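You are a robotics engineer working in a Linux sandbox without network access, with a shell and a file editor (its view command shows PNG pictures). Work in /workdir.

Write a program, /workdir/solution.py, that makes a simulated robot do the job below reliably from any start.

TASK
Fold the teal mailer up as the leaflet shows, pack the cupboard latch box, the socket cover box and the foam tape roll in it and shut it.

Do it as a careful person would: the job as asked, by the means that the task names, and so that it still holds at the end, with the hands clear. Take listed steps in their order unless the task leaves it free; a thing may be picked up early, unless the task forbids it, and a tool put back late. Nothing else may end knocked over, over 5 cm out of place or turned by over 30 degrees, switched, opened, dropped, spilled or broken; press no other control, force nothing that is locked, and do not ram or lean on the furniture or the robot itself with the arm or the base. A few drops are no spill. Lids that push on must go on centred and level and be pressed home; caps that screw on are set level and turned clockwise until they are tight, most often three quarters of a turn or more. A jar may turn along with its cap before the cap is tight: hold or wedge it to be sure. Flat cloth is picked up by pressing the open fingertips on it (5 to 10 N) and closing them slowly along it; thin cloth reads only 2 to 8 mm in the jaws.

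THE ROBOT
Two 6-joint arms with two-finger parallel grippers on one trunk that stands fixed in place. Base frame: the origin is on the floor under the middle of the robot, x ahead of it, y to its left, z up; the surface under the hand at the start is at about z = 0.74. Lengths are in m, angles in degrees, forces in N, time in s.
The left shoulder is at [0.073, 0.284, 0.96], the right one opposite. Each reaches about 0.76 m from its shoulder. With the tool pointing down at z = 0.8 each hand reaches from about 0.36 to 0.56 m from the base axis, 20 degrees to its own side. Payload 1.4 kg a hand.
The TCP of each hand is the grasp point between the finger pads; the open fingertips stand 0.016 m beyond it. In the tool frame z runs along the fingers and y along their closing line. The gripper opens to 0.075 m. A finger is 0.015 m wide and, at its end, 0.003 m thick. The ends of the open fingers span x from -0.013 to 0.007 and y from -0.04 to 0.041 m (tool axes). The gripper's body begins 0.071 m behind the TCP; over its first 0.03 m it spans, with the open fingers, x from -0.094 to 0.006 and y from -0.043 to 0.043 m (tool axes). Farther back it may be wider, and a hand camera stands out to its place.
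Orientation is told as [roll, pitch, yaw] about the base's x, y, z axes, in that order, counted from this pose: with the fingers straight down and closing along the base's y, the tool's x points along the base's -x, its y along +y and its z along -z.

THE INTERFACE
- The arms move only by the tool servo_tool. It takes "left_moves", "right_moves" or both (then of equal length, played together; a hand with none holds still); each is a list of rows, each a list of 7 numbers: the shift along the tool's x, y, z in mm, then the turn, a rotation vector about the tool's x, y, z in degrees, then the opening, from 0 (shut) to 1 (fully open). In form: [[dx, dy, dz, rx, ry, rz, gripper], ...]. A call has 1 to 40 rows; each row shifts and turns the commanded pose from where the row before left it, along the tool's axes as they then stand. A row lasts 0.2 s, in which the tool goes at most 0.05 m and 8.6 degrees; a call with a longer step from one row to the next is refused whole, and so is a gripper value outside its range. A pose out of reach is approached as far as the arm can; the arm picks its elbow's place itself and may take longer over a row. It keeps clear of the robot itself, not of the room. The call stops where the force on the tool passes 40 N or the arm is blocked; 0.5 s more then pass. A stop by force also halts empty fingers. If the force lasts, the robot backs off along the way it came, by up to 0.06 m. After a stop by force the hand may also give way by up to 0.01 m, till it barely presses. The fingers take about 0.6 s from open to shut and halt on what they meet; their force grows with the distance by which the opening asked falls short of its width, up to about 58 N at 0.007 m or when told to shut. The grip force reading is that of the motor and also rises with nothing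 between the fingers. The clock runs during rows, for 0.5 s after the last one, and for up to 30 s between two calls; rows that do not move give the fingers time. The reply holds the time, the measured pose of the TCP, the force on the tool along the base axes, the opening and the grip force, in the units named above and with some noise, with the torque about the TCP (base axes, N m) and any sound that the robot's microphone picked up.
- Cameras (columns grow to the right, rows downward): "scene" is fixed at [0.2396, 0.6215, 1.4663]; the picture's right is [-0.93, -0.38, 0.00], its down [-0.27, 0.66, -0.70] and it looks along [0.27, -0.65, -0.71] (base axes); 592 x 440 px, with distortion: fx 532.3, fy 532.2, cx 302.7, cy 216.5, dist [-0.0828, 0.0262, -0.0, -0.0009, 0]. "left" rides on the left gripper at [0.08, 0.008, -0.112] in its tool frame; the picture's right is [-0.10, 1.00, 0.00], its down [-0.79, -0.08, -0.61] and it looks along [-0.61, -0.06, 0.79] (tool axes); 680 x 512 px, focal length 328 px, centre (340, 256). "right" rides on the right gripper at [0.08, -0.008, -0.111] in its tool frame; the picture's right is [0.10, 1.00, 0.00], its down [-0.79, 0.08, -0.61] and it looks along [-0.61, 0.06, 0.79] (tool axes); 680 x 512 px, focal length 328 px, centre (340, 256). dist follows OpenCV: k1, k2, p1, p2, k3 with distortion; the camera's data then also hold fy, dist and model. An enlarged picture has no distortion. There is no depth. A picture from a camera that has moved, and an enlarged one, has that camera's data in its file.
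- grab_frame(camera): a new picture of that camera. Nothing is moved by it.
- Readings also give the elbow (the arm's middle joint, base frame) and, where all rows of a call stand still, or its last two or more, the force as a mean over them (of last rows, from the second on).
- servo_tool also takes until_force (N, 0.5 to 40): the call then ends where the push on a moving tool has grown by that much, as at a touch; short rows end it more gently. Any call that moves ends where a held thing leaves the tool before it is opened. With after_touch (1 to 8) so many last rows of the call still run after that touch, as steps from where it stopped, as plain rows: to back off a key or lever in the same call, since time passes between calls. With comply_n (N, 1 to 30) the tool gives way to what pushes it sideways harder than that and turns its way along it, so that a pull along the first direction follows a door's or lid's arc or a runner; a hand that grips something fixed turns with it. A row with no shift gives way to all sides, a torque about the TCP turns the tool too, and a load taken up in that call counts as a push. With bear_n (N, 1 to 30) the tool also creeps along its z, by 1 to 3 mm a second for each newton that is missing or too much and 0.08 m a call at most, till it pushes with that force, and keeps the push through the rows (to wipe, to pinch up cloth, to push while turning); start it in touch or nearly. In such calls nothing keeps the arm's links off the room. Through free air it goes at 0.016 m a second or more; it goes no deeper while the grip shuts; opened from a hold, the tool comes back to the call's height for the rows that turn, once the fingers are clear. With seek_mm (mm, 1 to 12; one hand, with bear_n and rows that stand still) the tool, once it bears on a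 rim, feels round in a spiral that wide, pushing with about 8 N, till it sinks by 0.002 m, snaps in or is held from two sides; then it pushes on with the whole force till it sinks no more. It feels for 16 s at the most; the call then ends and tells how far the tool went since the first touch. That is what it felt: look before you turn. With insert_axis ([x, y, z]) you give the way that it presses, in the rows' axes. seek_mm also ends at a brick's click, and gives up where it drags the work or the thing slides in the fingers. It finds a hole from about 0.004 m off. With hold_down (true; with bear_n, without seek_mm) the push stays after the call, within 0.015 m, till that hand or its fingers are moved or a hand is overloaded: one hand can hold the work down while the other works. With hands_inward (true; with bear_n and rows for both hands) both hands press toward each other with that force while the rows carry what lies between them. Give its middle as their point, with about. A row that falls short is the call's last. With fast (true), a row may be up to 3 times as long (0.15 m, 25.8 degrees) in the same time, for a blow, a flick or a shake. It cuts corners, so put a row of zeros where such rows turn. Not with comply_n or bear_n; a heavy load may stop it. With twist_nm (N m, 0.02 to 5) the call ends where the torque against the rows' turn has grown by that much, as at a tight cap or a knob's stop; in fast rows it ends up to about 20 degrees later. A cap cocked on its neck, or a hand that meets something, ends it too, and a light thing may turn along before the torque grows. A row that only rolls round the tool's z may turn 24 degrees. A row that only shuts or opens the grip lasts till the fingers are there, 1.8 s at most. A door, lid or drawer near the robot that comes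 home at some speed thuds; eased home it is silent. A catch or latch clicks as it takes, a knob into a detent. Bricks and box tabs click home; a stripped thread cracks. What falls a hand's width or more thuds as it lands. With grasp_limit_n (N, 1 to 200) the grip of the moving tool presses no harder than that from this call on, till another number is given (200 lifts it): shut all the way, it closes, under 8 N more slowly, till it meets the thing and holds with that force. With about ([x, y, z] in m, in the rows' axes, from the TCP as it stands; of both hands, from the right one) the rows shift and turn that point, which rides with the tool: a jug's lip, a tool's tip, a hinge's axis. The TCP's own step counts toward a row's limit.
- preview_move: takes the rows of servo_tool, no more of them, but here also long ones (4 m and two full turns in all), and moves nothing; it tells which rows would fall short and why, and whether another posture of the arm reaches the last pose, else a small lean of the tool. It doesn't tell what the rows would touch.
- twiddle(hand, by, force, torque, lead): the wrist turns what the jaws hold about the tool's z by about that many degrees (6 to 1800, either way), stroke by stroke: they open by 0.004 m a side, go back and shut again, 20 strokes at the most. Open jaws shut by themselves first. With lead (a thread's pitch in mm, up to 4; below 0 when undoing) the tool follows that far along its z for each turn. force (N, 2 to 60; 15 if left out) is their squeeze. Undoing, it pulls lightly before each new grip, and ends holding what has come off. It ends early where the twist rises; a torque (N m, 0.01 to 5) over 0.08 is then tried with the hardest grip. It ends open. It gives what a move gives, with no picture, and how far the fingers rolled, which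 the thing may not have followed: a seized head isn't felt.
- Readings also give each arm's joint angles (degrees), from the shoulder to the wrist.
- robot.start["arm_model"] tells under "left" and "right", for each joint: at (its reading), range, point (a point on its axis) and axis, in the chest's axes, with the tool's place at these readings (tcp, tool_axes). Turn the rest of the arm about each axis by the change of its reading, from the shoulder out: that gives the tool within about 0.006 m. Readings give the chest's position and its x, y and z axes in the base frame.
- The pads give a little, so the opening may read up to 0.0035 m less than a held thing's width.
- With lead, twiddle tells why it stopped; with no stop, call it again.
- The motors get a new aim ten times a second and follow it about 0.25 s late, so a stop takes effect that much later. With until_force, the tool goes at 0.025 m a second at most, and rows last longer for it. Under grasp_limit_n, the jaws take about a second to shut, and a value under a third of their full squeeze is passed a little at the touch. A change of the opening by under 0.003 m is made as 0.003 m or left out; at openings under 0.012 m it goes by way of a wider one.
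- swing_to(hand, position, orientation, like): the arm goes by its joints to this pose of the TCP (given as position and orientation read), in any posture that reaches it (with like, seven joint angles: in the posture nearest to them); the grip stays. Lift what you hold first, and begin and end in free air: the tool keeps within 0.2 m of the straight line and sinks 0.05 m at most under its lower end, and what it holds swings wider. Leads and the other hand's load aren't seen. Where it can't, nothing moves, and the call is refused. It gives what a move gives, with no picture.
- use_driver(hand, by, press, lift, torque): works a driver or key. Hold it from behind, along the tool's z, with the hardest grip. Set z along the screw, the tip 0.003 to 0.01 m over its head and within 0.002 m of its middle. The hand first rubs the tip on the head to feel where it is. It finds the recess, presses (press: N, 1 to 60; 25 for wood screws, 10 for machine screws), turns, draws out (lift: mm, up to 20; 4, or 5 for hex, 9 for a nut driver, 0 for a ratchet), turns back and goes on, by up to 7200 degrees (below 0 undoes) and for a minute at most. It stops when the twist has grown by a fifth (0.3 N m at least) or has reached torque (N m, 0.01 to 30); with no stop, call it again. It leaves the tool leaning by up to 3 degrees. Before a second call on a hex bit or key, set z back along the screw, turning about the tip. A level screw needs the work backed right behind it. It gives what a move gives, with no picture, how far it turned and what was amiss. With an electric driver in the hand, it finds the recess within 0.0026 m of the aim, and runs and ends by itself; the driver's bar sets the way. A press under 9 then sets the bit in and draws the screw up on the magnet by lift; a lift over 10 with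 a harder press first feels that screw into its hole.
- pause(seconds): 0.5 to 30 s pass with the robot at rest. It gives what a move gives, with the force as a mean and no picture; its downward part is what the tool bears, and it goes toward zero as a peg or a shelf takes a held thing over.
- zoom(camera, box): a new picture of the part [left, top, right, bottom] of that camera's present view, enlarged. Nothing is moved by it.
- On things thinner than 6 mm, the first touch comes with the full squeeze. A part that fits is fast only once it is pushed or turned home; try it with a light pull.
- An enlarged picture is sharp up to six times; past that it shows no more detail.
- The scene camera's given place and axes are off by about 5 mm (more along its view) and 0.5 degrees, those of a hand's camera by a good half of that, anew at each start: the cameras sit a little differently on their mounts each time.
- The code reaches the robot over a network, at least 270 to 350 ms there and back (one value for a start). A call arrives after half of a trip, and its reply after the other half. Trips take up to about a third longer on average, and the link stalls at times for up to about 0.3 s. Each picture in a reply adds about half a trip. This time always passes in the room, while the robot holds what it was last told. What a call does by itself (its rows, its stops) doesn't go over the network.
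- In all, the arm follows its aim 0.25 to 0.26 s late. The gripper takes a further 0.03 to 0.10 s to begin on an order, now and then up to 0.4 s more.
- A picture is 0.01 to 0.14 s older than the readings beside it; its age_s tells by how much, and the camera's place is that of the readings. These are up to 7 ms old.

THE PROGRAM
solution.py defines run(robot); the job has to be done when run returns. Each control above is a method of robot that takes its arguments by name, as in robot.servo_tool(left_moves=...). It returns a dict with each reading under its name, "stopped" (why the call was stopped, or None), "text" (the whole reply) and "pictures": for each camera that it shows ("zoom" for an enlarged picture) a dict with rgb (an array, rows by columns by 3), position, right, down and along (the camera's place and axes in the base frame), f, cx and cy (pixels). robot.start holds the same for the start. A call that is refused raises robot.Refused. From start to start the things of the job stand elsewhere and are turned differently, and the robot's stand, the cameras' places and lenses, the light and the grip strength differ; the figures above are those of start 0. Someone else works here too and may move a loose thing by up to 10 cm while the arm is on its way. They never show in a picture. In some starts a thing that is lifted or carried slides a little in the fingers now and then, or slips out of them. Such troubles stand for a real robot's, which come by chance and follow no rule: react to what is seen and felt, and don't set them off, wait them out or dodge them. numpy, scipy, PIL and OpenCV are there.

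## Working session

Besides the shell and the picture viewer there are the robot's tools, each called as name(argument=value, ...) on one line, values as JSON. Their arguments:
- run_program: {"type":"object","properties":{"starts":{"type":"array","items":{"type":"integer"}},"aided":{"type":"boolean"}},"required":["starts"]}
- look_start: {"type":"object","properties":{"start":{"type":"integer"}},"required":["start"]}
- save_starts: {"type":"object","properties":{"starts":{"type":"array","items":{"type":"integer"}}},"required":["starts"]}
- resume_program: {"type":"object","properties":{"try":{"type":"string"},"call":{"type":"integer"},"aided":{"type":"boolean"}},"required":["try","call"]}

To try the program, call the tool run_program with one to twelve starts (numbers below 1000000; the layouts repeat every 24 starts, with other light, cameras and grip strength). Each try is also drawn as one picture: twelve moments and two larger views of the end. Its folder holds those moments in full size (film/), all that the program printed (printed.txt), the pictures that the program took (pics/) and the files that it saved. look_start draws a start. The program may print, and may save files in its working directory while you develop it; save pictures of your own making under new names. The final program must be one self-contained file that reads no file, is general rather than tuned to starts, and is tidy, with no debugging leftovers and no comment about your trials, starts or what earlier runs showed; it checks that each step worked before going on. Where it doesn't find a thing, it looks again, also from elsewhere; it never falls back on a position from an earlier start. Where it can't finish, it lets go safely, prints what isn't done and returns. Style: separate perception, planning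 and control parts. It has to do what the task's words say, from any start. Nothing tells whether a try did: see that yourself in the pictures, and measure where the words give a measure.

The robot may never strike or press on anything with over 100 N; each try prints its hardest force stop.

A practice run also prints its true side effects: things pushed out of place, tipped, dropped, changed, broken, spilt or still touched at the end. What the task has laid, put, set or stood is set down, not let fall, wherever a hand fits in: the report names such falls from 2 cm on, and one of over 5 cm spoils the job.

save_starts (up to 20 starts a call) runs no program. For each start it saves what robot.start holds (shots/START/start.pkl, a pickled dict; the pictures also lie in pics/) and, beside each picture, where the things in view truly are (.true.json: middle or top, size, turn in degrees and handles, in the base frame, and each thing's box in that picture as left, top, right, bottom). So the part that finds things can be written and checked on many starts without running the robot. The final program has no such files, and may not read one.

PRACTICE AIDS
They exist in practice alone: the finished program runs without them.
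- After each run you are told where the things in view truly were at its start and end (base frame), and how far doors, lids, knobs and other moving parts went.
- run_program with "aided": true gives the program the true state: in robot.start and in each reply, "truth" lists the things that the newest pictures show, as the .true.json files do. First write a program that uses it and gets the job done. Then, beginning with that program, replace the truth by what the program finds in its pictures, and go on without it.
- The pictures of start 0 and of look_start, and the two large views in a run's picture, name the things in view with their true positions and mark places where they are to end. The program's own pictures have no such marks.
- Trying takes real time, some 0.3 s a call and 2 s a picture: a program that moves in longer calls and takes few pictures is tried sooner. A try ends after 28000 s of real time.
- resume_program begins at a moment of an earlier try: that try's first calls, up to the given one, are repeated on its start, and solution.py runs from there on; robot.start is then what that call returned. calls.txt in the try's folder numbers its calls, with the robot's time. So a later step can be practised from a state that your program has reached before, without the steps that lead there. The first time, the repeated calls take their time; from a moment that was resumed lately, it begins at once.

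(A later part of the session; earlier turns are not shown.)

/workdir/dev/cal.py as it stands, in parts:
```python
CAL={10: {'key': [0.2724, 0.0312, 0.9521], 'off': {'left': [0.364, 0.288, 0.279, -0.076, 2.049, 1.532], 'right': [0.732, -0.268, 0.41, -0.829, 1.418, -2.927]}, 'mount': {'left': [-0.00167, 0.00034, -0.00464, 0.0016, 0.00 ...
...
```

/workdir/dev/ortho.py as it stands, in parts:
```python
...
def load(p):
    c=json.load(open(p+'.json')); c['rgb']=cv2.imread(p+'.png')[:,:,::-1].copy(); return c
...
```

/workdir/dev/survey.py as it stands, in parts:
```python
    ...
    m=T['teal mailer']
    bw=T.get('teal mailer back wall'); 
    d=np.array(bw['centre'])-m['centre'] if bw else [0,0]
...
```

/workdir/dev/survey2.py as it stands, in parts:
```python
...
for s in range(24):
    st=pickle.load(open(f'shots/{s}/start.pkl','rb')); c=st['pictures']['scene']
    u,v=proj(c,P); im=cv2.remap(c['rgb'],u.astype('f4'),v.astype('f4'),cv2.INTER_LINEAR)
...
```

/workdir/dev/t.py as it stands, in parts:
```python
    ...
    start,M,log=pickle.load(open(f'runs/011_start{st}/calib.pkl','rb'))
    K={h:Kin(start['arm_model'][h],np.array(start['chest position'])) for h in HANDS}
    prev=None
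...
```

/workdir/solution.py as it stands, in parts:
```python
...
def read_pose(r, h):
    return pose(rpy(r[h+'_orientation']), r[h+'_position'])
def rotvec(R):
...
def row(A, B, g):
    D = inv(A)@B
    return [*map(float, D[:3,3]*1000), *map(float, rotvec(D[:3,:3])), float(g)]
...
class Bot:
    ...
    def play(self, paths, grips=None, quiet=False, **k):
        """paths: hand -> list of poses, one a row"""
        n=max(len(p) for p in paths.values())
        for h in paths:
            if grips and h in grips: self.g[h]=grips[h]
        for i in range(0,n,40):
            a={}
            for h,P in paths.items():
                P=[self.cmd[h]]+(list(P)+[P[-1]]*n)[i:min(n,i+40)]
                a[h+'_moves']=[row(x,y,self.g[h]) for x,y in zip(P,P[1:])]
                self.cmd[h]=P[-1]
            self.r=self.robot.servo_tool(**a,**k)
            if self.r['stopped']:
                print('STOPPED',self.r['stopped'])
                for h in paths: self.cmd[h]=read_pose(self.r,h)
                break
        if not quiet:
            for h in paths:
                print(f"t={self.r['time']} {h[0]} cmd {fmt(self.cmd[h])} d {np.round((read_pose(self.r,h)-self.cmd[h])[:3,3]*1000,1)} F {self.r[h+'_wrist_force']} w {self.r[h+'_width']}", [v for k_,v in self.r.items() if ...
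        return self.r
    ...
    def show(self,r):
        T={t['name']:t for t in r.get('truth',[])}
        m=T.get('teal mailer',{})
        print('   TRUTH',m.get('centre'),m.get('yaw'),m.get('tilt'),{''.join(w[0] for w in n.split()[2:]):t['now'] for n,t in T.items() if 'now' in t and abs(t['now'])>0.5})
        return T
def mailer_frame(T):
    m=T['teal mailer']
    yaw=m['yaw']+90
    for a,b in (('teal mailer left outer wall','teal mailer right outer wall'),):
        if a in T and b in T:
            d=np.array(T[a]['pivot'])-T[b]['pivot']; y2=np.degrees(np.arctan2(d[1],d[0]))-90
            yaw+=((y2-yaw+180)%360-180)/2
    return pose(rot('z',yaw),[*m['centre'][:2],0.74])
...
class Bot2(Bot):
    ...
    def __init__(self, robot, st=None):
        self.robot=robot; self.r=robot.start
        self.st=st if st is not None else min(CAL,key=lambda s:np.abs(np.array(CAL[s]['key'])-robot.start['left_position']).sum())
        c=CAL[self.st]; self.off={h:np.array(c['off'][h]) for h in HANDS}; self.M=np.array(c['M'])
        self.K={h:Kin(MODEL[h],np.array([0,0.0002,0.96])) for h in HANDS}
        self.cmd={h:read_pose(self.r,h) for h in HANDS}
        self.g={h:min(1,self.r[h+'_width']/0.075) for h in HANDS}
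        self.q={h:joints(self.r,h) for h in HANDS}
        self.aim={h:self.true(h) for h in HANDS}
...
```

```bash
cd /workdir; head -5 runs/013_start10/calls.txt | cut -c1-200; mkdir -p src; cat > src/geo.py <<'E'
import cv2
import numpy as np
from scipy.optimize import least_squares
from scipy.spatial.transform import Rotation

# ======================================================================= geometry
# Lengths are in mm and angles in degrees; poses are 4x4 matrices.

HANDS = ("left", "right")
TABLE_Z = 740.0
FINGERS_DOWN = np.diag([-1.0, 1.0, -1.0])


def unit(v):
    v = np.asarray(v, float)
    return v / np.linalg.norm(v)


def wrap(angle):
    return (angle + 180.0) % 360.0 - 180.0


def turn(axis, angle):
    """Rotation matrix about an axis, given as a vector or as "x", "y" or "z"."""
    axis = np.eye(3)["xyz".index(axis)] if isinstance(axis, str) else unit(axis)
    return cv2.Rodrigues(axis * np.radians(angle))[0]


def pose(rotation=None, position=(0, 0, 0)):
    out = np.eye(4)
    if rotation is not None:
        out[:3, :3] = rotation
    out[:3, 3] = position
    return out


def about(point, axis, angle):
    """Rigid motion that turns about the line through a point."""
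    rotation = turn(axis, angle)
    return pose(rotation, np.asarray(point, float) - rotation @ point)


def inverse(frame):
    return pose(frame[:3, :3].T, -frame[:3, :3].T @ frame[:3, 3])


def apply(frame, points):
    return np.asarray(points, float) @ frame[:3, :3].T + frame[:3, 3]


def shifted(frame, shift):
    return pose(frame[:3, :3], frame[:3, 3] + shift)


def rotation_vector(rotation):
    return np.degrees(Rotation.from_matrix(rotation).as_rotvec())


def twist(six):
    """Pose from a shift and a rotation vector."""
    return pose(cv2.Rodrigues(np.radians(np.array(six[3:6], float)))[0], six[:3])


def on_table(x, y, yaw):
    return pose(turn("z", yaw), (x, y, TABLE_Z))


def heading(frame):
    return np.degrees(np.arctan2(frame[1, 0], frame[0, 0]))


def between(a, b, share):
    step = rotation_vector(a[:3, :3].T @ b[:3, :3]) * share
    return pose(a[:3, :3] @ twist([0, 0, 0, *step])[:3, :3], a[:3, 3] + share * (b[:3, 3] - a[:3, 3]))


def gap(a, b):
    """Distance and angle between two poses."""
    return np.linalg.norm(b[:3, 3] - a[:3, 3]), np.linalg.norm(rotation_vector(a[:3, :3].T @ b[:3, :3]))


def orthonormal(columns):
    u, _, v = np.linalg.svd(np.array(columns, float).T)
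    return u @ v


class Kinematics:
    """One arm's six turning joints, from the model that the robot gives."""

    USED = [0, 1, 3, 4, 5, 6]

    def __init__(self, start, hand):
        model = start["arm_model"][hand]
        chest = pose(orthonormal(start["chest axes"]), 1000 * np.array(start["chest position"]))
        self.zero = np.array(model["at"])[self.USED]
        self.limits = np.array(model["range"])[self.USED]
        self.points = apply(chest, 1000 * np.array(model["point"])[self.USED])
        self.axes = np.array([chest[:3, :3] @ unit(a) for a in np.array(model["axis"])[self.USED]])
        self.tool = chest @ pose(orthonormal(model["tool_axes"]), 1000 * np.array(model["tcp"]))

    def chain(self, angles):
        """The tool's pose, and a point and the axis of each joint."""
        frame, points, axes = np.eye(4), [], []
        for point, axis, angle in zip(self.points, self.axes, np.radians(angles - self.zero)):
            points.append(frame[:3, :3] @ point + frame[:3, 3])
            axes.append(frame[:3, :3] @ axis)
            rotation = cv2.Rodrigues(axis * angle)[0]
            frame = frame @ pose(rotation, point - rotation @ point)
        return frame @ self.tool, np.array(points), np.array(axes)

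    def forward(self, angles):
        return self.chain(angles)[0]

    def solve(self, goal, guess):
        """Joint angles for a tool pose, and by how many mm they miss it."""
        angles, weight = np.array(guess, float), np.array([1, 1, 1, 200, 200, 200.0])
        for _ in range(40):
            tool, points, axes = self.chain(angles)
            error = np.r_[goal[:3, 3] - tool[:3, 3], cv2.Rodrigues(goal[:3, :3] @ tool[:3, :3].T)[0].ravel()] * weight
            if np.linalg.norm(error) < 0.05:
                break
            jacobian = np.vstack([np.cross(axes, tool[:3, 3] - points).T, axes.T]) * weight[:, None]
            step = np.degrees(np.linalg.solve(jacobian.T @ jacobian + 10 * np.eye(6), jacobian.T @ error))
            angles = np.clip(angles + step * min(1, 25 / np.abs(step).max()), *self.limits.T)
        return angles, np.linalg.norm(error)

E
cat > src/model.py <<'E'

# ======================================================================= the mailer
# Its frame: origin on the table under the middle of the base, X toward the lid, Y to the left.

CARD = 3.0
HALF_X = 54.0       # hinges of the front and back walls
HALF_Y = 93.3       # hinges of the outer side walls
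WALL = 73.0         # height of the walls
LID = 104.6
FLAP = 66.4
STRIP_END = 244.0   # free edge of an inner wall on the flat blank
SIDES = {"left": 1, "right": -1}


def mirrored(half):
    return half + [(x, -y) for x, y in half[::-1]]


def cut_panels():
    """name: (parent, a point on the hinge, direction away from it, outline) on the flat blank."""
    notch = [(-126.5 + 11 * np.sin(a), 11 * np.cos(a)) for a in np.radians([60, 30, 0])]
    panels = {
        "base": (None, (0, 0), (1, 0), mirrored([(-54, 90.3), (-53, 93.3), (53, 93.3), (54, 90.3)])),
        "front": ("base", (-54, 0), (-1, 0), [(-115.5, 0)] + mirrored(notch + [(-126.5, 90.3), (-54, 90.3)])),
        "back": ("base", (54, 0), (1, 0), mirrored([(54, 90.3), (127, 90.3)])),
        "lid": ("back", (127, 0), (1, 0), mirrored([(127, 82.2), (231.6, 82.2)])),
        "flap": ("lid", (231.6, 0), (1, 0),
                 mirrored([(231.6, 77.5), (276, 77.5), (284.4, 75.8), (291.5, 71), (296.3, 64), (298, 55.5)])),
    }
    ear = [(57.3, 90), (57.3, 136.8), (61.3, 140.8), (109.3, 140.8), (123.3, 116.5), (124.7, 90)]
    wing = [(129.3, 82.2), (132.7, 97), (140.7, 113.8), (155, 129.5), (174, 145.8), (202.7, 145.8), (224.7, 82.2)]
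    for side, sign in SIDES.items():
        for name, parent, hinge, outline in (
            ("front ear", "front", 90, [(-x, y) for x, y in ear]),
            ("back ear", "back", 90, ear),
            ("outer", "base", 93.3, [(-54, 93.3), (-55.5, 97), (-55.5, 166.3), (55.5, 166.3), (55.5, 97), (54, 93.3)]),
            ("top", f"{side} outer", 166.3, [(-51.3, 166.3), (-51.3, 173.2), (51.3, 173.2), (51.3, 166.3)]),
            ("inner", f"{side} top", 173.2, [(-51.3, 173.2), (-48.3, 243.8), (48.3, 243.8), (51.3, 173.2)]),
            ("wing", "lid", 82.2, wing),
        ):
            panels[f"{side} {name}"] = (parent, (0, sign * hinge), (0, sign), [(x, sign * y) for x, y in outline])
    return panels


PANELS = cut_panels()


def panel_frames(folds):
    """For each panel, the motion that takes it from the flat blank to where the folds put it."""
    frames = {"base": np.eye(4)}
    for name, (parent, hinge, away, _) in PANELS.items():
        if parent:
            frames[name] = frames[parent] @ about((*hinge, CARD / 2), (away[1], -away[0], 0), folds.get(name, 0.0))
    return frames

E
cat > src/ctl.py <<'E'

# ======================================================================= control

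OPEN = 75.0         # full opening of a gripper
TIP = 16.0          # the fingertips stand this far beyond the TCP


class Arm:
    """What is known of one arm. 'Read' poses are the motors', the others are corrected."""

    def __init__(self, start, hand):
        self.hand = hand
        self.kinematics = Kinematics(start, hand)
        self.offsets = np.zeros(6)
        self.mount = np.eye(4)
        self.opening = OPEN
        self.update(start)
        self.resync()

    def update(self, reply):
        rotation = Rotation.from_euler("xyz", reply[f"{self.hand}_orientation"], degrees=True).as_matrix()
        self.read = pose(rotation @ FINGERS_DOWN, 1000 * np.array(reply[f"{self.hand}_position"]))
        guess = np.array(reply[f"{self.hand}_joint angles"])[Kinematics.USED]
        self.angles = self.kinematics.solve(self.read, guess)[0]
        self.width = 1000 * reply[f"{self.hand}_width"]
        self.force = np.array(reply[f"{self.hand}_wrist_force"])

    @property
    def tool(self):
        return self.kinematics.forward(self.angles + self.offsets)

    def resync(self):
        """Take the place where the arm has got to as its command."""
        self.command, self.aim, self.posture = self.read, self.tool, self.angles

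    def row_to(self, goal):
        """The servo row that takes the command on to a corrected pose."""
        angles, miss = self.kinematics.solve(goal, self.posture + self.offsets)
        if miss > 2: print('   IK short', self.hand, round(miss), angles.round())
        self.posture, self.aim = angles - self.offsets, goal
        command = self.kinematics.forward(self.posture)
        step, self.command = inverse(self.command) @ command, command
        return [*map(float, step[:3, 3]), *map(float, rotation_vector(step[:3, :3])), float(self.opening / OPEN)]


class Rig:
    """Both arms, moved along paths of corrected poses."""

    def __init__(self, robot):
        self.robot = robot
        self.arms = {hand: Arm(robot.start, hand) for hand in HANDS}
        self.reply = robot.start

    def __getitem__(self, hand):
        return self.arms[hand]

    def take(self, reply):
        self.reply = reply
        for arm in self.arms.values():
            arm.update(reply)

    def move(self, paths, step=35.0, rest=0, **options):
        """Play waypoints (hand: poses) together; step is the most mm per row. True if not stopped."""
        paths = {hand: [path] if isinstance(path, np.ndarray) else list(path) for hand, path in paths.items()}
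        rows = {hand: [] for hand in paths}
        for index in range(max(map(len, paths.values()))):
            legs = {hand: (self[hand].aim, path[min(index, len(path) - 1)]) for hand, path in paths.items()}
            count = int(max(np.ceil(max(1, gap(*leg)[0] / step, gap(*leg)[1] / 7.5)) for leg in legs.values()))
            for hand, leg in legs.items():
                rows[hand] += [self[hand].row_to(between(*leg, (k + 1) / count)) for k in range(count)]
        for hand in rows:
            rows[hand] += [[0.0] * 6 + rows[hand][-1][6:]] * rest
        for first in range(0, len(next(iter(rows.values()))), 40):
            self.take(self.robot.servo_tool(**{f"{hand}_moves": part[first:first + 40] for hand, part in rows.items()}, **options))
            if self.reply["stopped"]:
                print('STOPPED', self.reply["stopped"])
                for hand in rows:
                    self[hand].resync()
                return False
        return True

    def grip(self, hand, opening, **options):
        self[hand].opening = opening
        self.take(self.robot.servo_tool(**{f"{hand}_moves": [[0.0] * 6 + [opening / OPEN]]}, **options))

E
cat > dev/harness.py <<'E'

# ---- dev harness
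import pickle, base64, json
np.set_printoptions(linewidth=200, suppress=True, precision=1)
class Proxy:
    def __init__(self, robot, n=0, start=None): self._r = robot; self.n = n; self.start = start or robot.start; self.Refused = robot.Refused
    def __getattr__(self, k):
        f = getattr(self._r, k)
        def g(**a):
            r = f(**a); self.n += 1
            extra = [l for l in r.get('text', '').split('\n') if l and not l.startswith(('left', 'right', 'chest', 'time'))] if k == 'servo_tool' else []
            if extra: print('     ~', r.get('time'), ' | '.join(extra)[:300])
            return r
        return g
NAMES = {'front wall':'front','back wall':'back','lid':'lid','tuck flap':'flap'}
def short(n):
    n = n.replace('teal mailer ', '')
    return NAMES.get(n, n.replace(' wall top', ' top').replace(' wall', '').replace(' lid wing', ' wing'))
def abbr(n): return n if ' ' not in n else ''.join(w[0] for w in n.split()).upper()
class Dev:
    def __init__(self, robot):
        key = np.array(robot.start['chest position'])
        if CKPT:
            cks = pickle.loads(base64.b64decode(CKPT)); ck = min(cks, key=lambda c: abs(c['time'] - robot.start['time']) + np.abs(np.array(c['lp']) - robot.start['left_position']).sum())
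            self.__dict__.update(ck['dev']); self.robot = Proxy(robot, ck['n'])
            self.rig = Rig.__new__(Rig); self.rig.robot = self.robot; self.rig.arms = {}
            for h in HANDS:
                a = Arm.__new__(Arm); a.__dict__.update(ck['arms'][h]); k = Kinematics.__new__(Kinematics); k.__dict__.update(a.kinematics); a.kinematics = k; self.rig.arms[h] = a
            self.rig.take(robot.start)
        else:
            self.robot = Proxy(robot); self.rig = Rig(self.robot); self.folds = {}; self.things = {}
            self.st = min(CAL, key=lambda s: np.abs(np.array(CAL[s]['key']) - robot.start['left_position']).sum())
            for h in HANDS: self.rig[h].offsets = np.array(CAL[self.st]['off'][h]); self.rig[h].resync()
            self.M = None; self.show(robot.start)
    def checkpoint(self, name):
        d = {k: v for k, v in self.__dict__.items() if k not in ('robot', 'rig')}
        arms = {h: dict(a.__dict__, kinematics=a.kinematics.__dict__) for h, a in self.rig.arms.items()}
        self.rig.take(self.robot.pause(seconds=0.5))
        pickle.dump(dict(dev=d, arms=arms, n=self.robot.n, time=self.rig.reply['time'], lp=self.rig.reply['left_position']), open(f'ck_{name}.pkl', 'wb')); print('CHECKPOINT', name, self.robot.n)
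    def truth(self, label='', cam='scene', zoom=True):
        if cam == 'scene' and zoom:
            c = self.scene; q = np.array([c['right'], c['down'], c['along']]) @ (apply(self.M, [20, 0, 50]) / 1000 - c['position'])
            u, v = q[:2] / q[2] * c['f'] + [c['cx'], c['cy']]; w = 0.27 / q[2] * c['f']
            r = self.robot.zoom(camera='scene', box=[int(max(0, u - w)), int(max(0, v - w * .75)), int(min(591, u + w)), int(min(439, v + w * .75))])
        else: r = self.robot.grab_frame(camera=cam)
        return self.show(r, label)
    def show(self, r, label=''):
        if 'scene' in r.get('pictures', {}): self.scene = {k: v for k, v in r['pictures']['scene'].items() if k != 'rgb'}
        T = {t['name']: t for t in r.get('truth', [])}; self.things.update(T)
        now = {short(n): t['now'] for n, t in T.items() if 'now' in t}; self.folds.update(now)
        m = T.get('teal mailer')
        if m:
            yaw = m['yaw'] + 90; ax = [np.degrees(np.arctan2(t['axis'][1], t['axis'][0])) + d for n, d in (('left outer wall', 0), ('right outer wall', 180), ('front wall', -90), ('back wall', 90)) for t in [T.get('teal mailer ' + n)] if t]
            yaw += np.sum([wrap(a - yaw) for a in ax if abs(wrap(a - yaw)) < 2]) / (1 + len(ax))
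            self.M = on_table(m['centre'][0] * 1000, m['centre'][1] * 1000, wrap(yaw))
        print(f'  [{label}]', *((self.M[:2, 3].round(), round(heading(self.M), 1), f"tilt {m['tilt']}" if m['tilt'] else '') if m else ()), ' '.join(f'{abbr(n)}={a:.0f}' for n, a in sorted(now.items()) if abs(a) > 0.7))
        return T
    def move(self, left=None, right=None, g=None, say=False, **k):
        P = {h: [self.M @ p for p in ([path] if isinstance(path, np.ndarray) else path)] for h, path in (('left', left), ('right', right)) if path is not None}
        for h in P:
            if g is not None: self.rig[h].opening = g
        ok = self.rig.move(P, **k)
        for h in P:
            a = self.rig[h]; d, ang = gap(a.aim, a.tool)
            if say or d > 32 or ang > 8: self.say(h)
        return ok
    def say(self, h):
        a = self.rig[h]; I = inverse(self.M); p = apply(I @ a.aim, [0, 0, TIP]); q = apply(I @ a.tool, [0, 0, TIP])
        print(f"    t={self.rig.reply['time']} {h[0]} aim {p.round()} d {(q-p).round(1)} ang {gap(a.aim,a.tool)[1]:.1f} F {I[:3,:3]@a.force} w {a.width:.1f}")
def ori(yaw=0, rx=0, ry=0): return turn('y', ry) @ turn('x', rx) @ turn('z', yaw) @ FINGERS_DOWN
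def tip(p, R, y=0.0, x=0.0): return pose(R, np.array(p, float) - R @ [x, y, TIP])
E
cat > dev/build.py <<'E'
"""python3 dev/build.py exp.py [RUNPREFIX ckname]"""
import sys,glob,pickle,base64,py_compile
ck=''
if len(sys.argv)>2:
    cks=[]
    for f in sorted(glob.glob(f'runs/{sys.argv[2]}*/ck_{sys.argv[3]}.pkl')):
        c=pickle.load(open(f,'rb')); cks.append(c); print(f.split('/')[1],'call',c['n'])
    ck=base64.b64encode(pickle.dumps(cks)).decode()
cal=[l for l in open('dev/cal.py') if l.startswith('CAL')][0]
src=''.join(open(f).read() for f in ['src/geo.py','src/model.py','src/ctl.py'])+cal+f'CKPT={ck!r}\n'+open('dev/harness.py').read()+open('dev/'+sys.argv[1]).read()
open('solution.py','w').write(src); py_compile.compile('solution.py',doraise=True)
E
cat > dev/e1.py <<'E'
def drag(d, hand, goal, at=(0,0), press=12):
    rig=d.rig; M=d.M; a=rig[hand]
    dy=wrap(heading(goal)-heading(M))
    mid={'left':-40,'right':40}[hand]
    R=ori(mid-dy/2)
    p=apply(M,[*at,0]); a.opening=75
    rig.move({hand:[tip(p+[0,0,100],R),tip(p+[0,0,12],R)]})
    T=tip(p+[0,0,3-press],R); rig.move({hand:T},step=8); d.say(hand)
    G=goal@inverse(M)@T
    rig.move({hand:G},step=15,rest=2); d.say(hand)
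    rig.move({hand:shifted(G,[0,0,press+15])},step=10)
    rig.move({hand:shifted(G,[0,0,120])})
def run(robot):
    d=Dev(robot); rig=d.rig
    rig.move({'left':pose(ori(),[330,330,950]),'right':pose(ori(),[330,-250,950])})
    goal=on_table(400,-20,90)
    for k in range(2):
        drag(d,'right',goal,at=(-25,0)); d.truth('drag')
    d.checkpoint('placed')
    # front wall: right lifts, left holds
    H=ori(-90,-15,25)
    d.move(right=tip([-200,0,120],ori(-90,0,-30)))
    d.move(left=[tip([20,20,120],H),tip([20,20,15],H)],g=0)
    d.move(left=tip([20,20,-22],H),step=10,say=True)
    g=22; R=ori(-90,0,-35); F=lambda x,z,R=R: tip([x,20,z],R,y=-g/2)
    d.move(right=[F(-138,50),F(-138,15)],g=g)
    d.move(right=[F(-136,-6),F(-104,-6)],step=6,say=True)
    d.move(right=F(-104,28),step=8,say=True); d.truth('lifted')
    d.move(right=F(-135,28),step=10); d.truth('released')
    d.checkpoint('fl')
E
python3 dev/build.py e1.py
```

```text
1 4.0 s servo_tool
2 5.8 s servo_tool
3 7.9 s servo_tool
4 10.6 s servo_tool
5 12.4 s servo_tool
```

run_program(starts=[10], aided=true)

```text
start 10: the program crashed; ended at 34 s after 16 calls; force stops 0; side effects: none; picture: runs/014_start10/film.png
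truly, at the start (base frame, m): teal mailer middle [0.379, -0.05, 0.741], turned -86.0 degrees; cupboard latch box middle [0.507, 0.376, 0.749], turned -176.0 degrees; teal mailer inside top [0.382, -0.049, 0.743], turned -86.0 degrees; socket cover box middle [0.301, -0.363, 0.748], turned 26.0 degrees; foam tape roll middle [0.462, -0.394, 0.748], turned 134.0 degrees; teal mailer left front ear middle [0.281, 0.057, 0.741], turned to -0.0 degrees (shut 90.0, open 0.0); teal mailer right inner wall middle [0.394, -0.258, 0.741], turned to 0.0 degrees (shut 90.0, open 0.0); teal mailer right wall top middle [0.391, -0.219, 0.741], turned to 0.0 degrees (shut 90.0, open 0.0); teal mailer front wall middle [0.289, -0.056, 0.741], turned to -0.0 degrees (shut 90.0, open 0.0); teal mailer right outer wall middle [0.388, -0.179, 0.741], turned to -0.0 degrees (shut 90.0, open 0.0); teal mailer left outer wall middle [0.369, 0.08, 0.741], turned to -0.0 degrees (shut 90.0, open 0.0); teal mailer right front ear middle [0.298, -0.17, 0.741], turned to -0.0 degrees (shut 90.0, open 0.0); teal mailer left wall top middle [0.366, 0.12, 0.741], turned to 0.0 degrees (shut 90.0, open 0.0); teal mailer left inner wall middle [0.363, 0.159, 0.741], turned to 0.0 degrees (shut 90.0, open 0.0); teal mailer right back ear middle [0.476, -0.157, 0.741], turned to 0.0 degrees (shut 90.0, open 0.0); teal mailer left back ear middle [0.459, 0.071, 0.741], turned to 0.0 degrees (shut 90.0, open 0.0)
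truly, at the end (base frame, m): teal mailer middle [0.417, -0.031, 0.742], turned -79.0 degrees; cupboard latch box middle [0.507, 0.376, 0.749], turned -176.0 degrees; teal mailer inside top [0.421, -0.03, 0.743], turned -79.0 degrees; socket cover box middle [0.301, -0.363, 0.748], turned 26.0 degrees; foam tape roll middle [0.462, -0.394, 0.748], turned 134.0 degrees; teal mailer front wall middle [0.329, -0.048, 0.742], turned to 0.1 degrees (shut 90.0, open 0.0); teal mailer right front ear middle [0.351, -0.16, 0.742], turned to 0.0 degrees (shut 90.0, open 0.0); teal mailer left front ear middle [0.308, 0.064, 0.742], turned to 0.0 degrees (shut 90.0, open 0.0); teal mailer left inner wall middle [0.378, 0.174, 0.742], turned to 0.0 degrees (shut 90.0, open 0.0); teal mailer right outer wall middle [0.442, -0.159, 0.742], turned to 0.0 degrees (shut 90.0, open 0.0); teal mailer left outer wall middle [0.393, 0.097, 0.742], turned to 0.0 degrees (shut 90.0, open 0.0); teal mailer right wall top middle [0.449, -0.198, 0.742], turned to 0.0 degrees (shut 90.0, open 0.0); teal mailer left wall top middle [0.385, 0.136, 0.742], turned to 0.0 degrees (shut 90.0, open 0.0); teal mailer right inner wall middle [0.457, -0.236, 0.742], turned to 0.0 degrees (shut 90.0, open 0.0); teal mailer back wall middle [0.506, -0.014, 0.742], turned to -0.0 degrees (shut 90.0, open 0.0); teal mailer right back ear middle [0.526, -0.126, 0.742], turned to 0.0 degrees (shut 90.0, open 0.0)
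truly, parts that move: teal mailer left front ear turns from 90 (shut) to 0 (open) degrees: -0 at the start, -0 to -0 on the way, 0 at the end; teal mailer right inner wall turns from 90 (shut) to 0 (open) degrees: 0 at the start, 0 to 0 on the way, 0 at the end; teal mailer right wall top turns from 90 (shut) to 0 (open) degrees: 0 at the start, 0 to 0 on the way, 0 at the end; teal mailer front wall turns from 90 (shut) to 0 (open) degrees: -0 at the start, -0 to 0.1 on the way, 0.1 at the end; teal mailer right outer wall turns from 90 (shut) to 0 (open) degrees: -0 at the start, -0 to -0 on the way, 0 at the end; teal mailer left outer wall turns from 90 (shut) to 0 (open) degrees: -0 at the start, -0 to 0.1 on the way, 0 at the end; teal mailer right front ear turns from 90 (shut) to 0 (open) degrees: -0 at the start, -0 to -0 on the way, 0 at the end; teal mailer left wall top turns from 90 (shut) to 0 (open) degrees: 0 at the start, 0 to 0 on the way, 0 at the end
  [] [379. -50.] 4.0  
    t=6.9 r aim [-25.   0.  -9.] d [ 1.1  1.1 11. ] ang 0.6 F [-1.7  0.4  7.1] w 75.0
    t=10.7 r aim [21.  4. -9.] d [ -7.5 -10.6  12.3] ang 3.1 F [-2.6 -1.9  3.3] w 75.0
  [drag] [403. -37.] 8.5  
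    t=19.6 r aim [-25.  -0.  -9.] d [ 0.7  1.9 11.5] ang 0.5 F [-2.4 -1.7  5.1] w 75.0
    t=23.1 r aim [-4. -7. -9.] d [ -9.9 -12.5  12.2] ang 4.0 F [ 1.1 -0.6  4.6] w 75.0
  [drag] [417. -31.] 11.0  
CHECKPOINT placed 14
   IK short right 35 [ 60. -16. 150.  25. 111. 118.]
   IK short right 76 [ 64. -17. 150.  28. 114. 118.]
    t=33.1 r aim [-200.    0.  120.] d [12.8 -1.1 -3.6] ang 17.0 F [ 2.4 -1.5 -2.2] w 75.0
   IK short left 44 [ 30.  75.   9.  88.  64. -39.]
   IK short left 43 [ 33.  77.   9.  88.  62. -45.]
   IK short left 27 [ 33.  80.   9.  88.  62. -45.]
   IK short left 15 [ 33.  84.   9.  88.  62. -45.]
   IK short left 22 [ 33.  78.  29.  80.  62. -45.]
Traceback (most recent call last):
  File "solution.py", line 362, in run
    d.move(left=[tip([20,20,120],H),tip([20,20,15],H)],g=0)
    ~~~~~~^^^^^^^^^^^^^^^^^^^^^^^^^^^^^^^^^^^^^^^^^^^^^^^^^
  File "solution.py", line 330, in move
    ok = self.rig.move(P, **k)
  File "solution.py", line 255, in move
    self.take(self.robot.servo_tool(**{f"{hand}_moves": part[first:first + 40] for hand, part in rows.items()}, **options))
              ~~~~~~~~~~~~~~~~~~~~~^^^^^^^^^^^^^^^^^^^^^^^^^^^^^^^^^^^^^^^^^^^^^^^^^^^^^^^^^^^^^^^^^^^^^^^^^^^^^^^^^^^^^^^
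  File "solution.py", line 278, in g
    r = f(**a); self.n += 1
Refused: row 10 steps farther than a row can; nothing moved
```

```bash
cd /workdir; cat > dev/e2.py <<'E'
def run(robot):
    d=Dev(robot); rig=d.rig
    rig.move({'left':pose(ori(),[330,330,950]),'right':pose(ori(),[330,-250,950])})
    hand='right'; a=rig[hand]
    for press,dy in ((28,45),(20,-45)):
        p=apply(d.M,[0,-30,0]); R=ori(40-dy/2)
        rig.move({hand:[tip(p+[0,0,100],R),tip(p+[0,0,12],R)]})
        T=tip(p+[0,0,3-press],R); rig.move({hand:T},step=8); d.say(hand)
        G=about(p,'z',dy)@T
        rig.move({hand:G},step=15,rest=2); d.say(hand)
        rig.move({hand:shifted(G,[0,0,press+15])},step=10)
        rig.move({hand:shifted(G,[0,0,120])}); d.truth(f'turn {dy} press {press}')
    for press,dy,sh in ((14,35,(0,0)),(14,35,(0,0)),(14,0,(30,30)),(20,-35,(-30,-30))):
        c=d.M[:3,3]; P={}
        for h,s in SIDES.items():
            p=c+turn('z',-dy/2+heading(d.M)*0.2)@[0,s*90,0]; P[h]=tip(p,ori(0,-s*-15,-10)); rig[h].opening=0
        rig.move({h:[shifted(P[h],[0,0,80]),shifted(P[h],[0,0,12])] for h in P})
        rig.move({h:shifted(P[h],[0,0,3-press]) for h in P},step=8); d.say('left'); d.say('right')
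        path={h:[shifted(pose(None,[*sh,0])@np.eye(4),[0,0,0])[:3,3]*u for u in (0,)] for h in P}
        for h in P:
            p=apply(P[h],[0,0,TIP]); path[h]=[tip(apply(about(c,'z',dy*u),p)+[sh[0]*u,sh[1]*u,3-press],P[h][:3,:3]) for u in (.25,.5,.75,1)]
        rig.move(path,step=12,rest=2); d.say('left'); d.say('right')
        rig.move({h:shifted(path[h][-1],[0,0,press+12]) for h in P},step=6)
        rig.move({h:shifted(path[h][-1],[0,0,100]) for h in P}); d.truth(f'two {dy} {sh}')
    a=rig['right']
    for T in (tip([330,60,800],ori()),tip([170,-100,760],ori(0,0,-20)),tip([600,0,760],ori())):
        D=inverse(a.command)@T
        r=d.robot.preview_move(right_moves=[[*map(float,D[:3,3]),*map(float,rotation_vector(D[:3,:3])),0.0]]); print({k:v for k,v in r.items() if k!='pictures'})
E
python3 dev/build.py e2.py
```

```text
(no output)
```

run_program(starts=[10], aided=true)

```text
start 10: the program ran to its end; ended at 62 s after 40 calls; force stops 0; side effects: none; picture: runs/015_start10/film.png
truly, at the start (base frame, m): teal mailer middle [0.379, -0.05, 0.741], turned -86.0 degrees; cupboard latch box middle [0.507, 0.376, 0.749], turned -176.0 degrees; teal mailer inside top [0.382, -0.049, 0.743], turned -86.0 degrees; socket cover box middle [0.301, -0.363, 0.748], turned 26.0 degrees; foam tape roll middle [0.462, -0.394, 0.748], turned 134.0 degrees; teal mailer left front ear middle [0.281, 0.057, 0.741], turned to -0.0 degrees (shut 90.0, open 0.0); teal mailer right inner wall middle [0.394, -0.258, 0.741], turned to 0.0 degrees (shut 90.0, open 0.0); teal mailer right wall top middle [0.391, -0.219, 0.741], turned to 0.0 degrees (shut 90.0, open 0.0); teal mailer front wall middle [0.289, -0.056, 0.741], turned to -0.0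 degrees (shut 90.0, open 0.0); teal mailer right outer wall middle [0.388, -0.179, 0.741], turned to -0.0 degrees (shut 90.0, open 0.0); teal mailer left outer wall middle [0.369, 0.08, 0.741], turned to -0.0 degrees (shut 90.0, open 0.0); teal mailer right front ear middle [0.298, -0.17, 0.741], turned to -0.0 degrees (shut 90.0, open 0.0); teal mailer left wall top middle [0.366, 0.12, 0.741], turned to 0.0 degrees (shut 90.0, open 0.0); teal mailer left inner wall middle [0.363, 0.159, 0.741], turned to 0.0 degrees (shut 90.0, open 0.0); teal mailer right back ear middle [0.476, -0.157, 0.741], turned to 0.0 degrees (shut 90.0, open 0.0); teal mailer left back ear middle [0.459, 0.071, 0.741], turned to 0.0 degrees (shut 90.0, open 0.0)
truly, at the end (base frame, m): teal mailer middle [0.381, -0.049, 0.741], turned -87.0 degrees; cupboard latch box middle [0.507, 0.376, 0.749], turned -176.0 degrees; teal mailer inside top [0.385, -0.049, 0.743], turned -87.0 degrees; socket cover box middle [0.301, -0.363, 0.748], turned 26.0 degrees; foam tape roll middle [0.462, -0.394, 0.748], turned 134.0 degrees; teal mailer right front ear middle [0.298, -0.168, 0.742], turned to 0.1 degrees (shut 90.0, open 0.0); teal mailer front wall middle [0.291, -0.054, 0.742], turned to 0.1 degrees (shut 90.0, open 0.0); teal mailer right outer wall middle [0.388, -0.179, 0.742], turned to 0.0 degrees (shut 90.0, open 0.0); teal mailer left back ear middle [0.464, 0.069, 0.742], turned to 0.0 degrees (shut 90.0, open 0.0); teal mailer left outer wall middle [0.374, 0.081, 0.742], turned to 0.0 degrees (shut 90.0, open 0.0); teal mailer right wall top middle [0.39, -0.219, 0.742], turned to -0.0 degrees (shut 90.0, open 0.0); teal mailer left wall top middle [0.372, 0.12, 0.742], turned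 to -0.0 degrees (shut 90.0, open 0.0); teal mailer back wall middle [0.472, -0.044, 0.741], turned to -0.0 degrees (shut 90.0, open 0.0); teal mailer right inner wall middle [0.392, -0.258, 0.742], turned to -0.0 degrees (shut 90.0, open 0.0); teal mailer left inner wall middle [0.37, 0.16, 0.742], turned to -0.0 degrees (shut 90.0, open 0.0); teal mailer left front ear middle [0.286, 0.06, 0.742], turned to 0.0 degrees (shut 90.0, open 0.0)
truly, parts that move: teal mailer left front ear turns from 90 (shut) to 0 (open) degrees: -0 at the start, -0 to -0 on the way, 0 at the end; teal mailer right inner wall turns from 90 (shut) to 0 (open) degrees: 0 at the start, 0 to 0 on the way, -0 at the end; teal mailer right wall top turns from 90 (shut) to 0 (open) degrees: 0 at the start, 0 to 0 on the way, -0 at the end; teal mailer front wall turns from 90 (shut) to 0 (open) degrees: -0 at the start, -0 to 0.1 on the way, 0.1 at the end; teal mailer right outer wall turns from 90 (shut) to 0 (open) degrees: -0 at the start, -0 to -0 on the way, 0 at the end; teal mailer left outer wall turns from 90 (shut) to 0 (open) degrees: -0 at the start, -0 to 0.1 on the way, 0 at the end; teal mailer right front ear turns from 90 (shut) to 0 (open) degrees: -0 at the start, -0 to 0.1 on the way, 0.1 at the end; teal mailer left wall top turns from 90 (shut) to 0 (open) degrees: 0 at the start, 0 to 0 on the way, -0 at the end
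3, 0.748], 'size': [0.085, 0.052, 0.017], 'yaw': 26.0, 'tilt': 0, 'foot_top_z': [0.74, 0.757]}, {'name': 'foam tape roll', 'centre': [0.462, -0.394, 0.748], 'size': [0.052, 0.052, 0.016], 'yaw': 134.0, 'tilt': 0, 'foot_top_z': [0.74, 0.756]}, {'name': 'teal mailer right front ear', 'centre': [0.298, -0.168, 0.742], 'handles': [[0.303, -0.185, 0.742]], 'moves': 'turns', 'axis': [-1.0, -0.05, 0.0], 'pivot': [0.295, -0.144, 0.742], 'now': 0.1, 'shut_open': [90.0, 0.0]}, {'name': 'teal mailer front wall', 'centre': [0.291, -0.054, 0.742], 'moves': 'turns', 'axis': [-0.05, 1.0, 0.0], 'pivot': [0.327, -0.052, 0.741], 'now': 0.1, 'shut_open': [90.0, 0.0]}, {'name': 'teal mailer right outer wall', 'centre': [0.388, -0.179, 0.742], 'moves': 'turns', 'axis': [-1.0, -0.05, 0.0], 'pivot': [0.386, -0.142, 0.741], 'now': 0.0, 'shut_open': [90.0, 0.0]}, {'name': 'teal mailer left back ear', 'centre': [0.464, 0.069, 0.742], 'handles': [[0.459, 0.087, 0.742]], 'moves': 'turns', 'axis': [1.0, 0.05, 0.0], 'pivot': [0.467, 0.046, 0.741], 'now': 0.0, 'shut_open': [90.0, 0.0]}, {'name': 'teal mailer left outer wall', 'centre': [0.374, 0.081, 0.742], 'moves': 'turns', 'axis': [1.0, 0.05, 0.0], 'pivot': [0.376, 0.044, 0.741], 'now': 0.0, 'shut_open': [90.0, 0.0]}, {'name': 'teal mailer right wall top', 'centre': [0.39, -0.219, 0.742], 'moves': 'turns', 'axis': [-1.0, -0.05, 0.0], 'pivot': [0.39, -0.215, 0.742], 'now': -0.0, 'shut_open': [90.0, 0.0]}, {'name': 'teal mailer left wall top', 'centre': [0.372, 0.12, 0.742], 'moves': 'turns', 'axis': [1.0, 0.05, 0.0], 'pivot': [0.372, 0.117, 0.742], 'now': -0.0, 'shut_open': [90.0, 0.0]}, {'name': 'teal mailer back wall', 'centre': [0.472, -0.044, 0.741], 'moves': 'turns', 'axis': [0.05, -1.0, 0.0], 'pivot': [0.435, -0.046, 0.741], 'now': -0.0, 'shut_open':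 [90.0, 0.0]}, {'name': 'teal mailer right inner wall', 'centre': [0.392, -0.258, 0.742], 'handles': [[0.394, -0.286, 0.742]], 'moves': 'turns', 'axis': [-1.0, -0.05, 0.0], 'pivot': [0.391, -0.222, 0.742], 'now': -0.0, 'shut_open': [90.0, 0.0]}, {'name': 'teal mailer left inner wall', 'centre': [0.37, 0.16, 0.742], 'handles': [[0.368, 0.188, 0.742]], 'moves': 'turns', 'axis': [1.0, 0.05, 0.0], 'pivot': [0.372, 0.124, 0.742], 'now': -0.0, 'shut_open': [90.0, 0.0]}, {'name': 'teal mailer left front ear', 'centre': [0.286, 0.06, 0.742], 'handles': [[0.289, 0.078, 0.742]], 'moves': 'turns', 'axis': [1.0, 0.05, 0.0], 'pivot': [0.285, 0.036, 0.742], 'now': 0.0, 'shut_open': [90.0, 0.0]}]}
```

```bash
cd /workdir; cut -c1-420 runs/015_start10/printed.txt
```

```text
  [] [379. -50.] 4.0  
    t=7.2 r aim [ -0. -30. -25.] d [ 0.3  2.3 26.4] ang 0.3 F [-5.5 -3.2 12.7] w 75.0
    t=9.8 r aim [ -0. -30. -25.] d [11.4 12.9 26.7] ang 3.5 F [ 4.2  2.4 12.3] w 75.0
  [turn 45 press 28] [378. -50.] 5.8  
    t=17.1 r aim [  0. -30. -17.] d [ 0.9  2.9 18.8] ang 0.7 F [-1.6 -1.1  9.3] w 75.0
    t=19.8 r aim [  0. -30. -17.] d [ 4.2  3.8 19.1] ang 1.4 F [3.9 1.4 8.3] w 75.0
  [turn -45 press 20] [381. -49.] 2.9  
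    t=27.5 l aim [ 31.  85. -11.] d [ -7.5  38.7 104.9] ang 2.7 F [1.  0.4 2.4] w 0.0
    t=27.5 r aim [-31. -85. -11.] d [ 2.3  5.3 87.7] ang 2.8 F [ 0.2 -0.3  0.8] w 0.0
     ~ 28.6 stops so far: 1 | stopped in row 2 (left hand): the arm was blocked (arm near the other arm); the commanded pose is now the measured one
STOPPED stopped in row 2 (left hand): the arm was blocked (arm near the other arm); the commanded pose is now the measured one
    t=28.6 l aim [ 22. 124.  93.] d [0. 0. 0.] ang 0.0 F [-1.   0.2 -0.1] w 0.0
    t=28.6 r aim [-29. -80.  77.] d [0. 0. 0.] ang 0.0 F [0.8 0.3 0.4] w 0.0
     ~ 29.7 stops so far: 1
     ~ 31.2 stops so far: 1
  [two 35 (0, 0)] [381. -49.] 2.9  
     ~ 33.4 stops so far: 1
     ~ 34.9 stops so far: 1
    t=34.9 l aim [ 31.  85. -11.] d [45.7 35.2 82.9] ang 2.8 F [ 0.5 -0.2  1.2] w 0.0
    t=34.9 r aim [-31. -85. -11.] d [-47.9   5.   60.5] ang 2.8 F [0.2 0.1 1.1] w 0.0
     ~ 37.8 stops so far: 1
    t=37.8 l aim [-24.  87. -11.] d [45.5 36.7 75.8] ang 2.6 F [ 2.  -2.8 -0.5] w 0.0
    t=37.8 r aim [ 24. -87. -11.] d [-49.1   8.   57.9] ang 2.8 F [-2.3 -0.5 -0.7] w 0.0
     ~ 39.7 stops so far: 1
     ~ 41.1 stops so far: 1
  [two 35 (0, 0)] [381. -49.] 2.9  
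     ~ 43.1 stops so far: 1
     ~ 44.6 stops so far: 1
    t=44.6 l aim [  4.  90. -11.] d [47.7 34.5 80.5] ang 2.8 F [-1.1  1.4  1.3] w 0.0
    t=44.6 r aim [ -4. -90. -11.] d [-47.    6.   57.3] ang 2.9 F [-1.2 -0.5  1.1] w 0.0
     ~ 46.7 stops so far: 1
    t=46.7 l aim [ 35. 118. -11.] d [45.  34.6 77.2] ang 2.6 F [-2.8  0.8 -0.7] w 0.0
    t=46.7 r aim [ 28. -61. -11.] d [-49.4   7.7  57.6] ang 2.9 F [-1.9 -2.6 -0.4] w 0.0
     ~ 48.5 stops so far: 1
     ~ 50.0 stops so far: 1
  [two 0 (30, 30)] [381. -49.] 2.9  
     ~ 52.2 stops so far: 1
     ~ 53.9 stops so far: 1
    t=53.9 l aim [-24.  87. -17.] d [48.  34.3 86.3] ang 2.9 F [ 3.6 -3.2  0.6] w 0.0
    t=53.9 r aim [ 24. -87. -17.] d [-48.    7.6  57.1] ang 2.8 F [ 5.8  3.9 -1. ] w 0.0
     ~ 56.7 stops so far: 1
    t=56.7 l aim [ -1.  56. -17.] d [47.1 35.3 85.9] ang 2.9 F [-2.7  2.7  0.7] w 0.0
    t=56.7 r aim [ -62. -113.  -17.] d [-47.9   3.6  53.7] ang 2.9 F [ 1.9 -0.2 -0.6] w 0.0
     ~ 58.8 stops so far: 1
     ~ 60.1 stops so far: 1
  [two -35 (-30, -30)] [381. -49.] 2.9  
{'stopped': None, 'text': 'right hand would fall short: row 1 (row 1: the arm would meet the other arm; short by 0.145 m and 11.0 degrees; no clear posture reaches the last pose from here)', 'right hand would fall short': 'row 1 (row 1: the arm would meet the other arm; short by 0.145 m and 11.0 degrees; no clear posture reaches the last pose from here)', 'truth': [{'name': 'teal mailer', 'centre': [0.381, -0.049, 0.
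{'stopped': None, 'text': "right hand would fall short: row 1 (row 1: the arm would meet the robot's body; short by 0.063 m and 7.0 degrees; no clear posture reaches the last pose from here)", 'right hand would fall short': "row 1 (row 1: the arm would meet the robot's body; short by 0.063 m and 7.0 degrees; no clear posture reaches the last pose from here)", 'truth': [{'name': 'teal mailer', 'centre': [0.381, -0.049
{'stopped': None, 'text': 'right hand would fall short: row 1 (row 1: the arm would meet the other arm; short by 0.237 m and 13.0 degrees; no clear posture reaches the last pose from here)', 'right hand would fall short': 'row 1 (row 1: the arm would meet the other arm; short by 0.237 m and 13.0 degrees; no clear posture reaches the last pose from here)', 'truth': [{'name': 'teal mailer', 'centre': [0.381, -0.049, 0.
```

```bash
cd /workdir; cat > dev/e2.py <<'E'
def run(robot):
    d=Dev(robot); rig=d.rig
    rig.move({'left':pose(ori(),[330,330,950]),'right':pose(ori(),[330,-250,950])})
    hand='right'; a=rig[hand]; s=1
    for name,R,g,y,press in (('closed v',ori(),0,0,5),('closed v',ori(),0,0,10),('closed v',ori(),0,0,20),('rx25',ori(0,25,0),0,0,8),('rx25',ori(0,25,0),0,0,8),('ry-25',ori(0,0,-25),0,0,8),('ry-25',ori(0,0,-25),0,0,8),('ry+15',ori(0,0,15),0,0,8),('single10',ori(0,10,0),60,-30,8),('rx55',ori(0,55,0),0,0,8)):
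        p=apply(d.M,[40,-20,0]); a.opening=g; M0=d.M
        T=tip(p+[0,0,3-press],R,y=y)
        rig.move({hand:[shifted(T,[0,0,60]),shifted(T,[0,0,press+8])]})
        rig.move({hand:T},step=6)
        G=shifted(T,[0,s*50,0])
        rig.move({hand:G},step=6,rest=2); print(name,press,s); d.say(hand)
        rig.move({hand:[shifted(G,[0,0,press+15]),shifted(G,[0,0,60])]},step=15); d.truth(''); s=-s
    # self-collision data
    rng=np.random.default_rng(0); log=[]
    for L in (tip([400,40,790],ori(0,-20,-15)),tip([380,0,790],ori(-90,-30,0)),tip([330,330,900],ori())):
        rig.move({'right':pose(ori(),[330,-300,900])}); rig.move({'left':L})
        for k in range(40):
            R=ori(rng.uniform(-70,140),rng.uniform(-15,50),rng.uniform(-45,10)); x=rng.uniform(300,500); z=rng.uniform(770,900)
            if L[1,3]>300:
                y=rng.uniform(-350,50); A,B=tip([400,y,z],R),tip([120,y,z],R)
            else: A,B=tip([x,-260,z],R),tip([x,40,z],R)
            P=[a.command]+[between(A,B,u) for u in np.linspace(0,1,39)]
            rows=[[*map(float,D[:3,3]),*map(float,rotation_vector(D[:3,:3])),0.0] for p,q in zip(P,P[1:]) for D in [inverse(p)@q]]
            try: r=robot.preview_move(right_moves=rows)
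            except robot.Refused as e: print(e); continue
            log.append((rig['left'].angles,a.angles,P,r['text']))
    pickle.dump((robot.start['arm_model'],log),open('prev.pkl','wb'))
E
python3 dev/build.py e2.py
```

```text
(no output)
```

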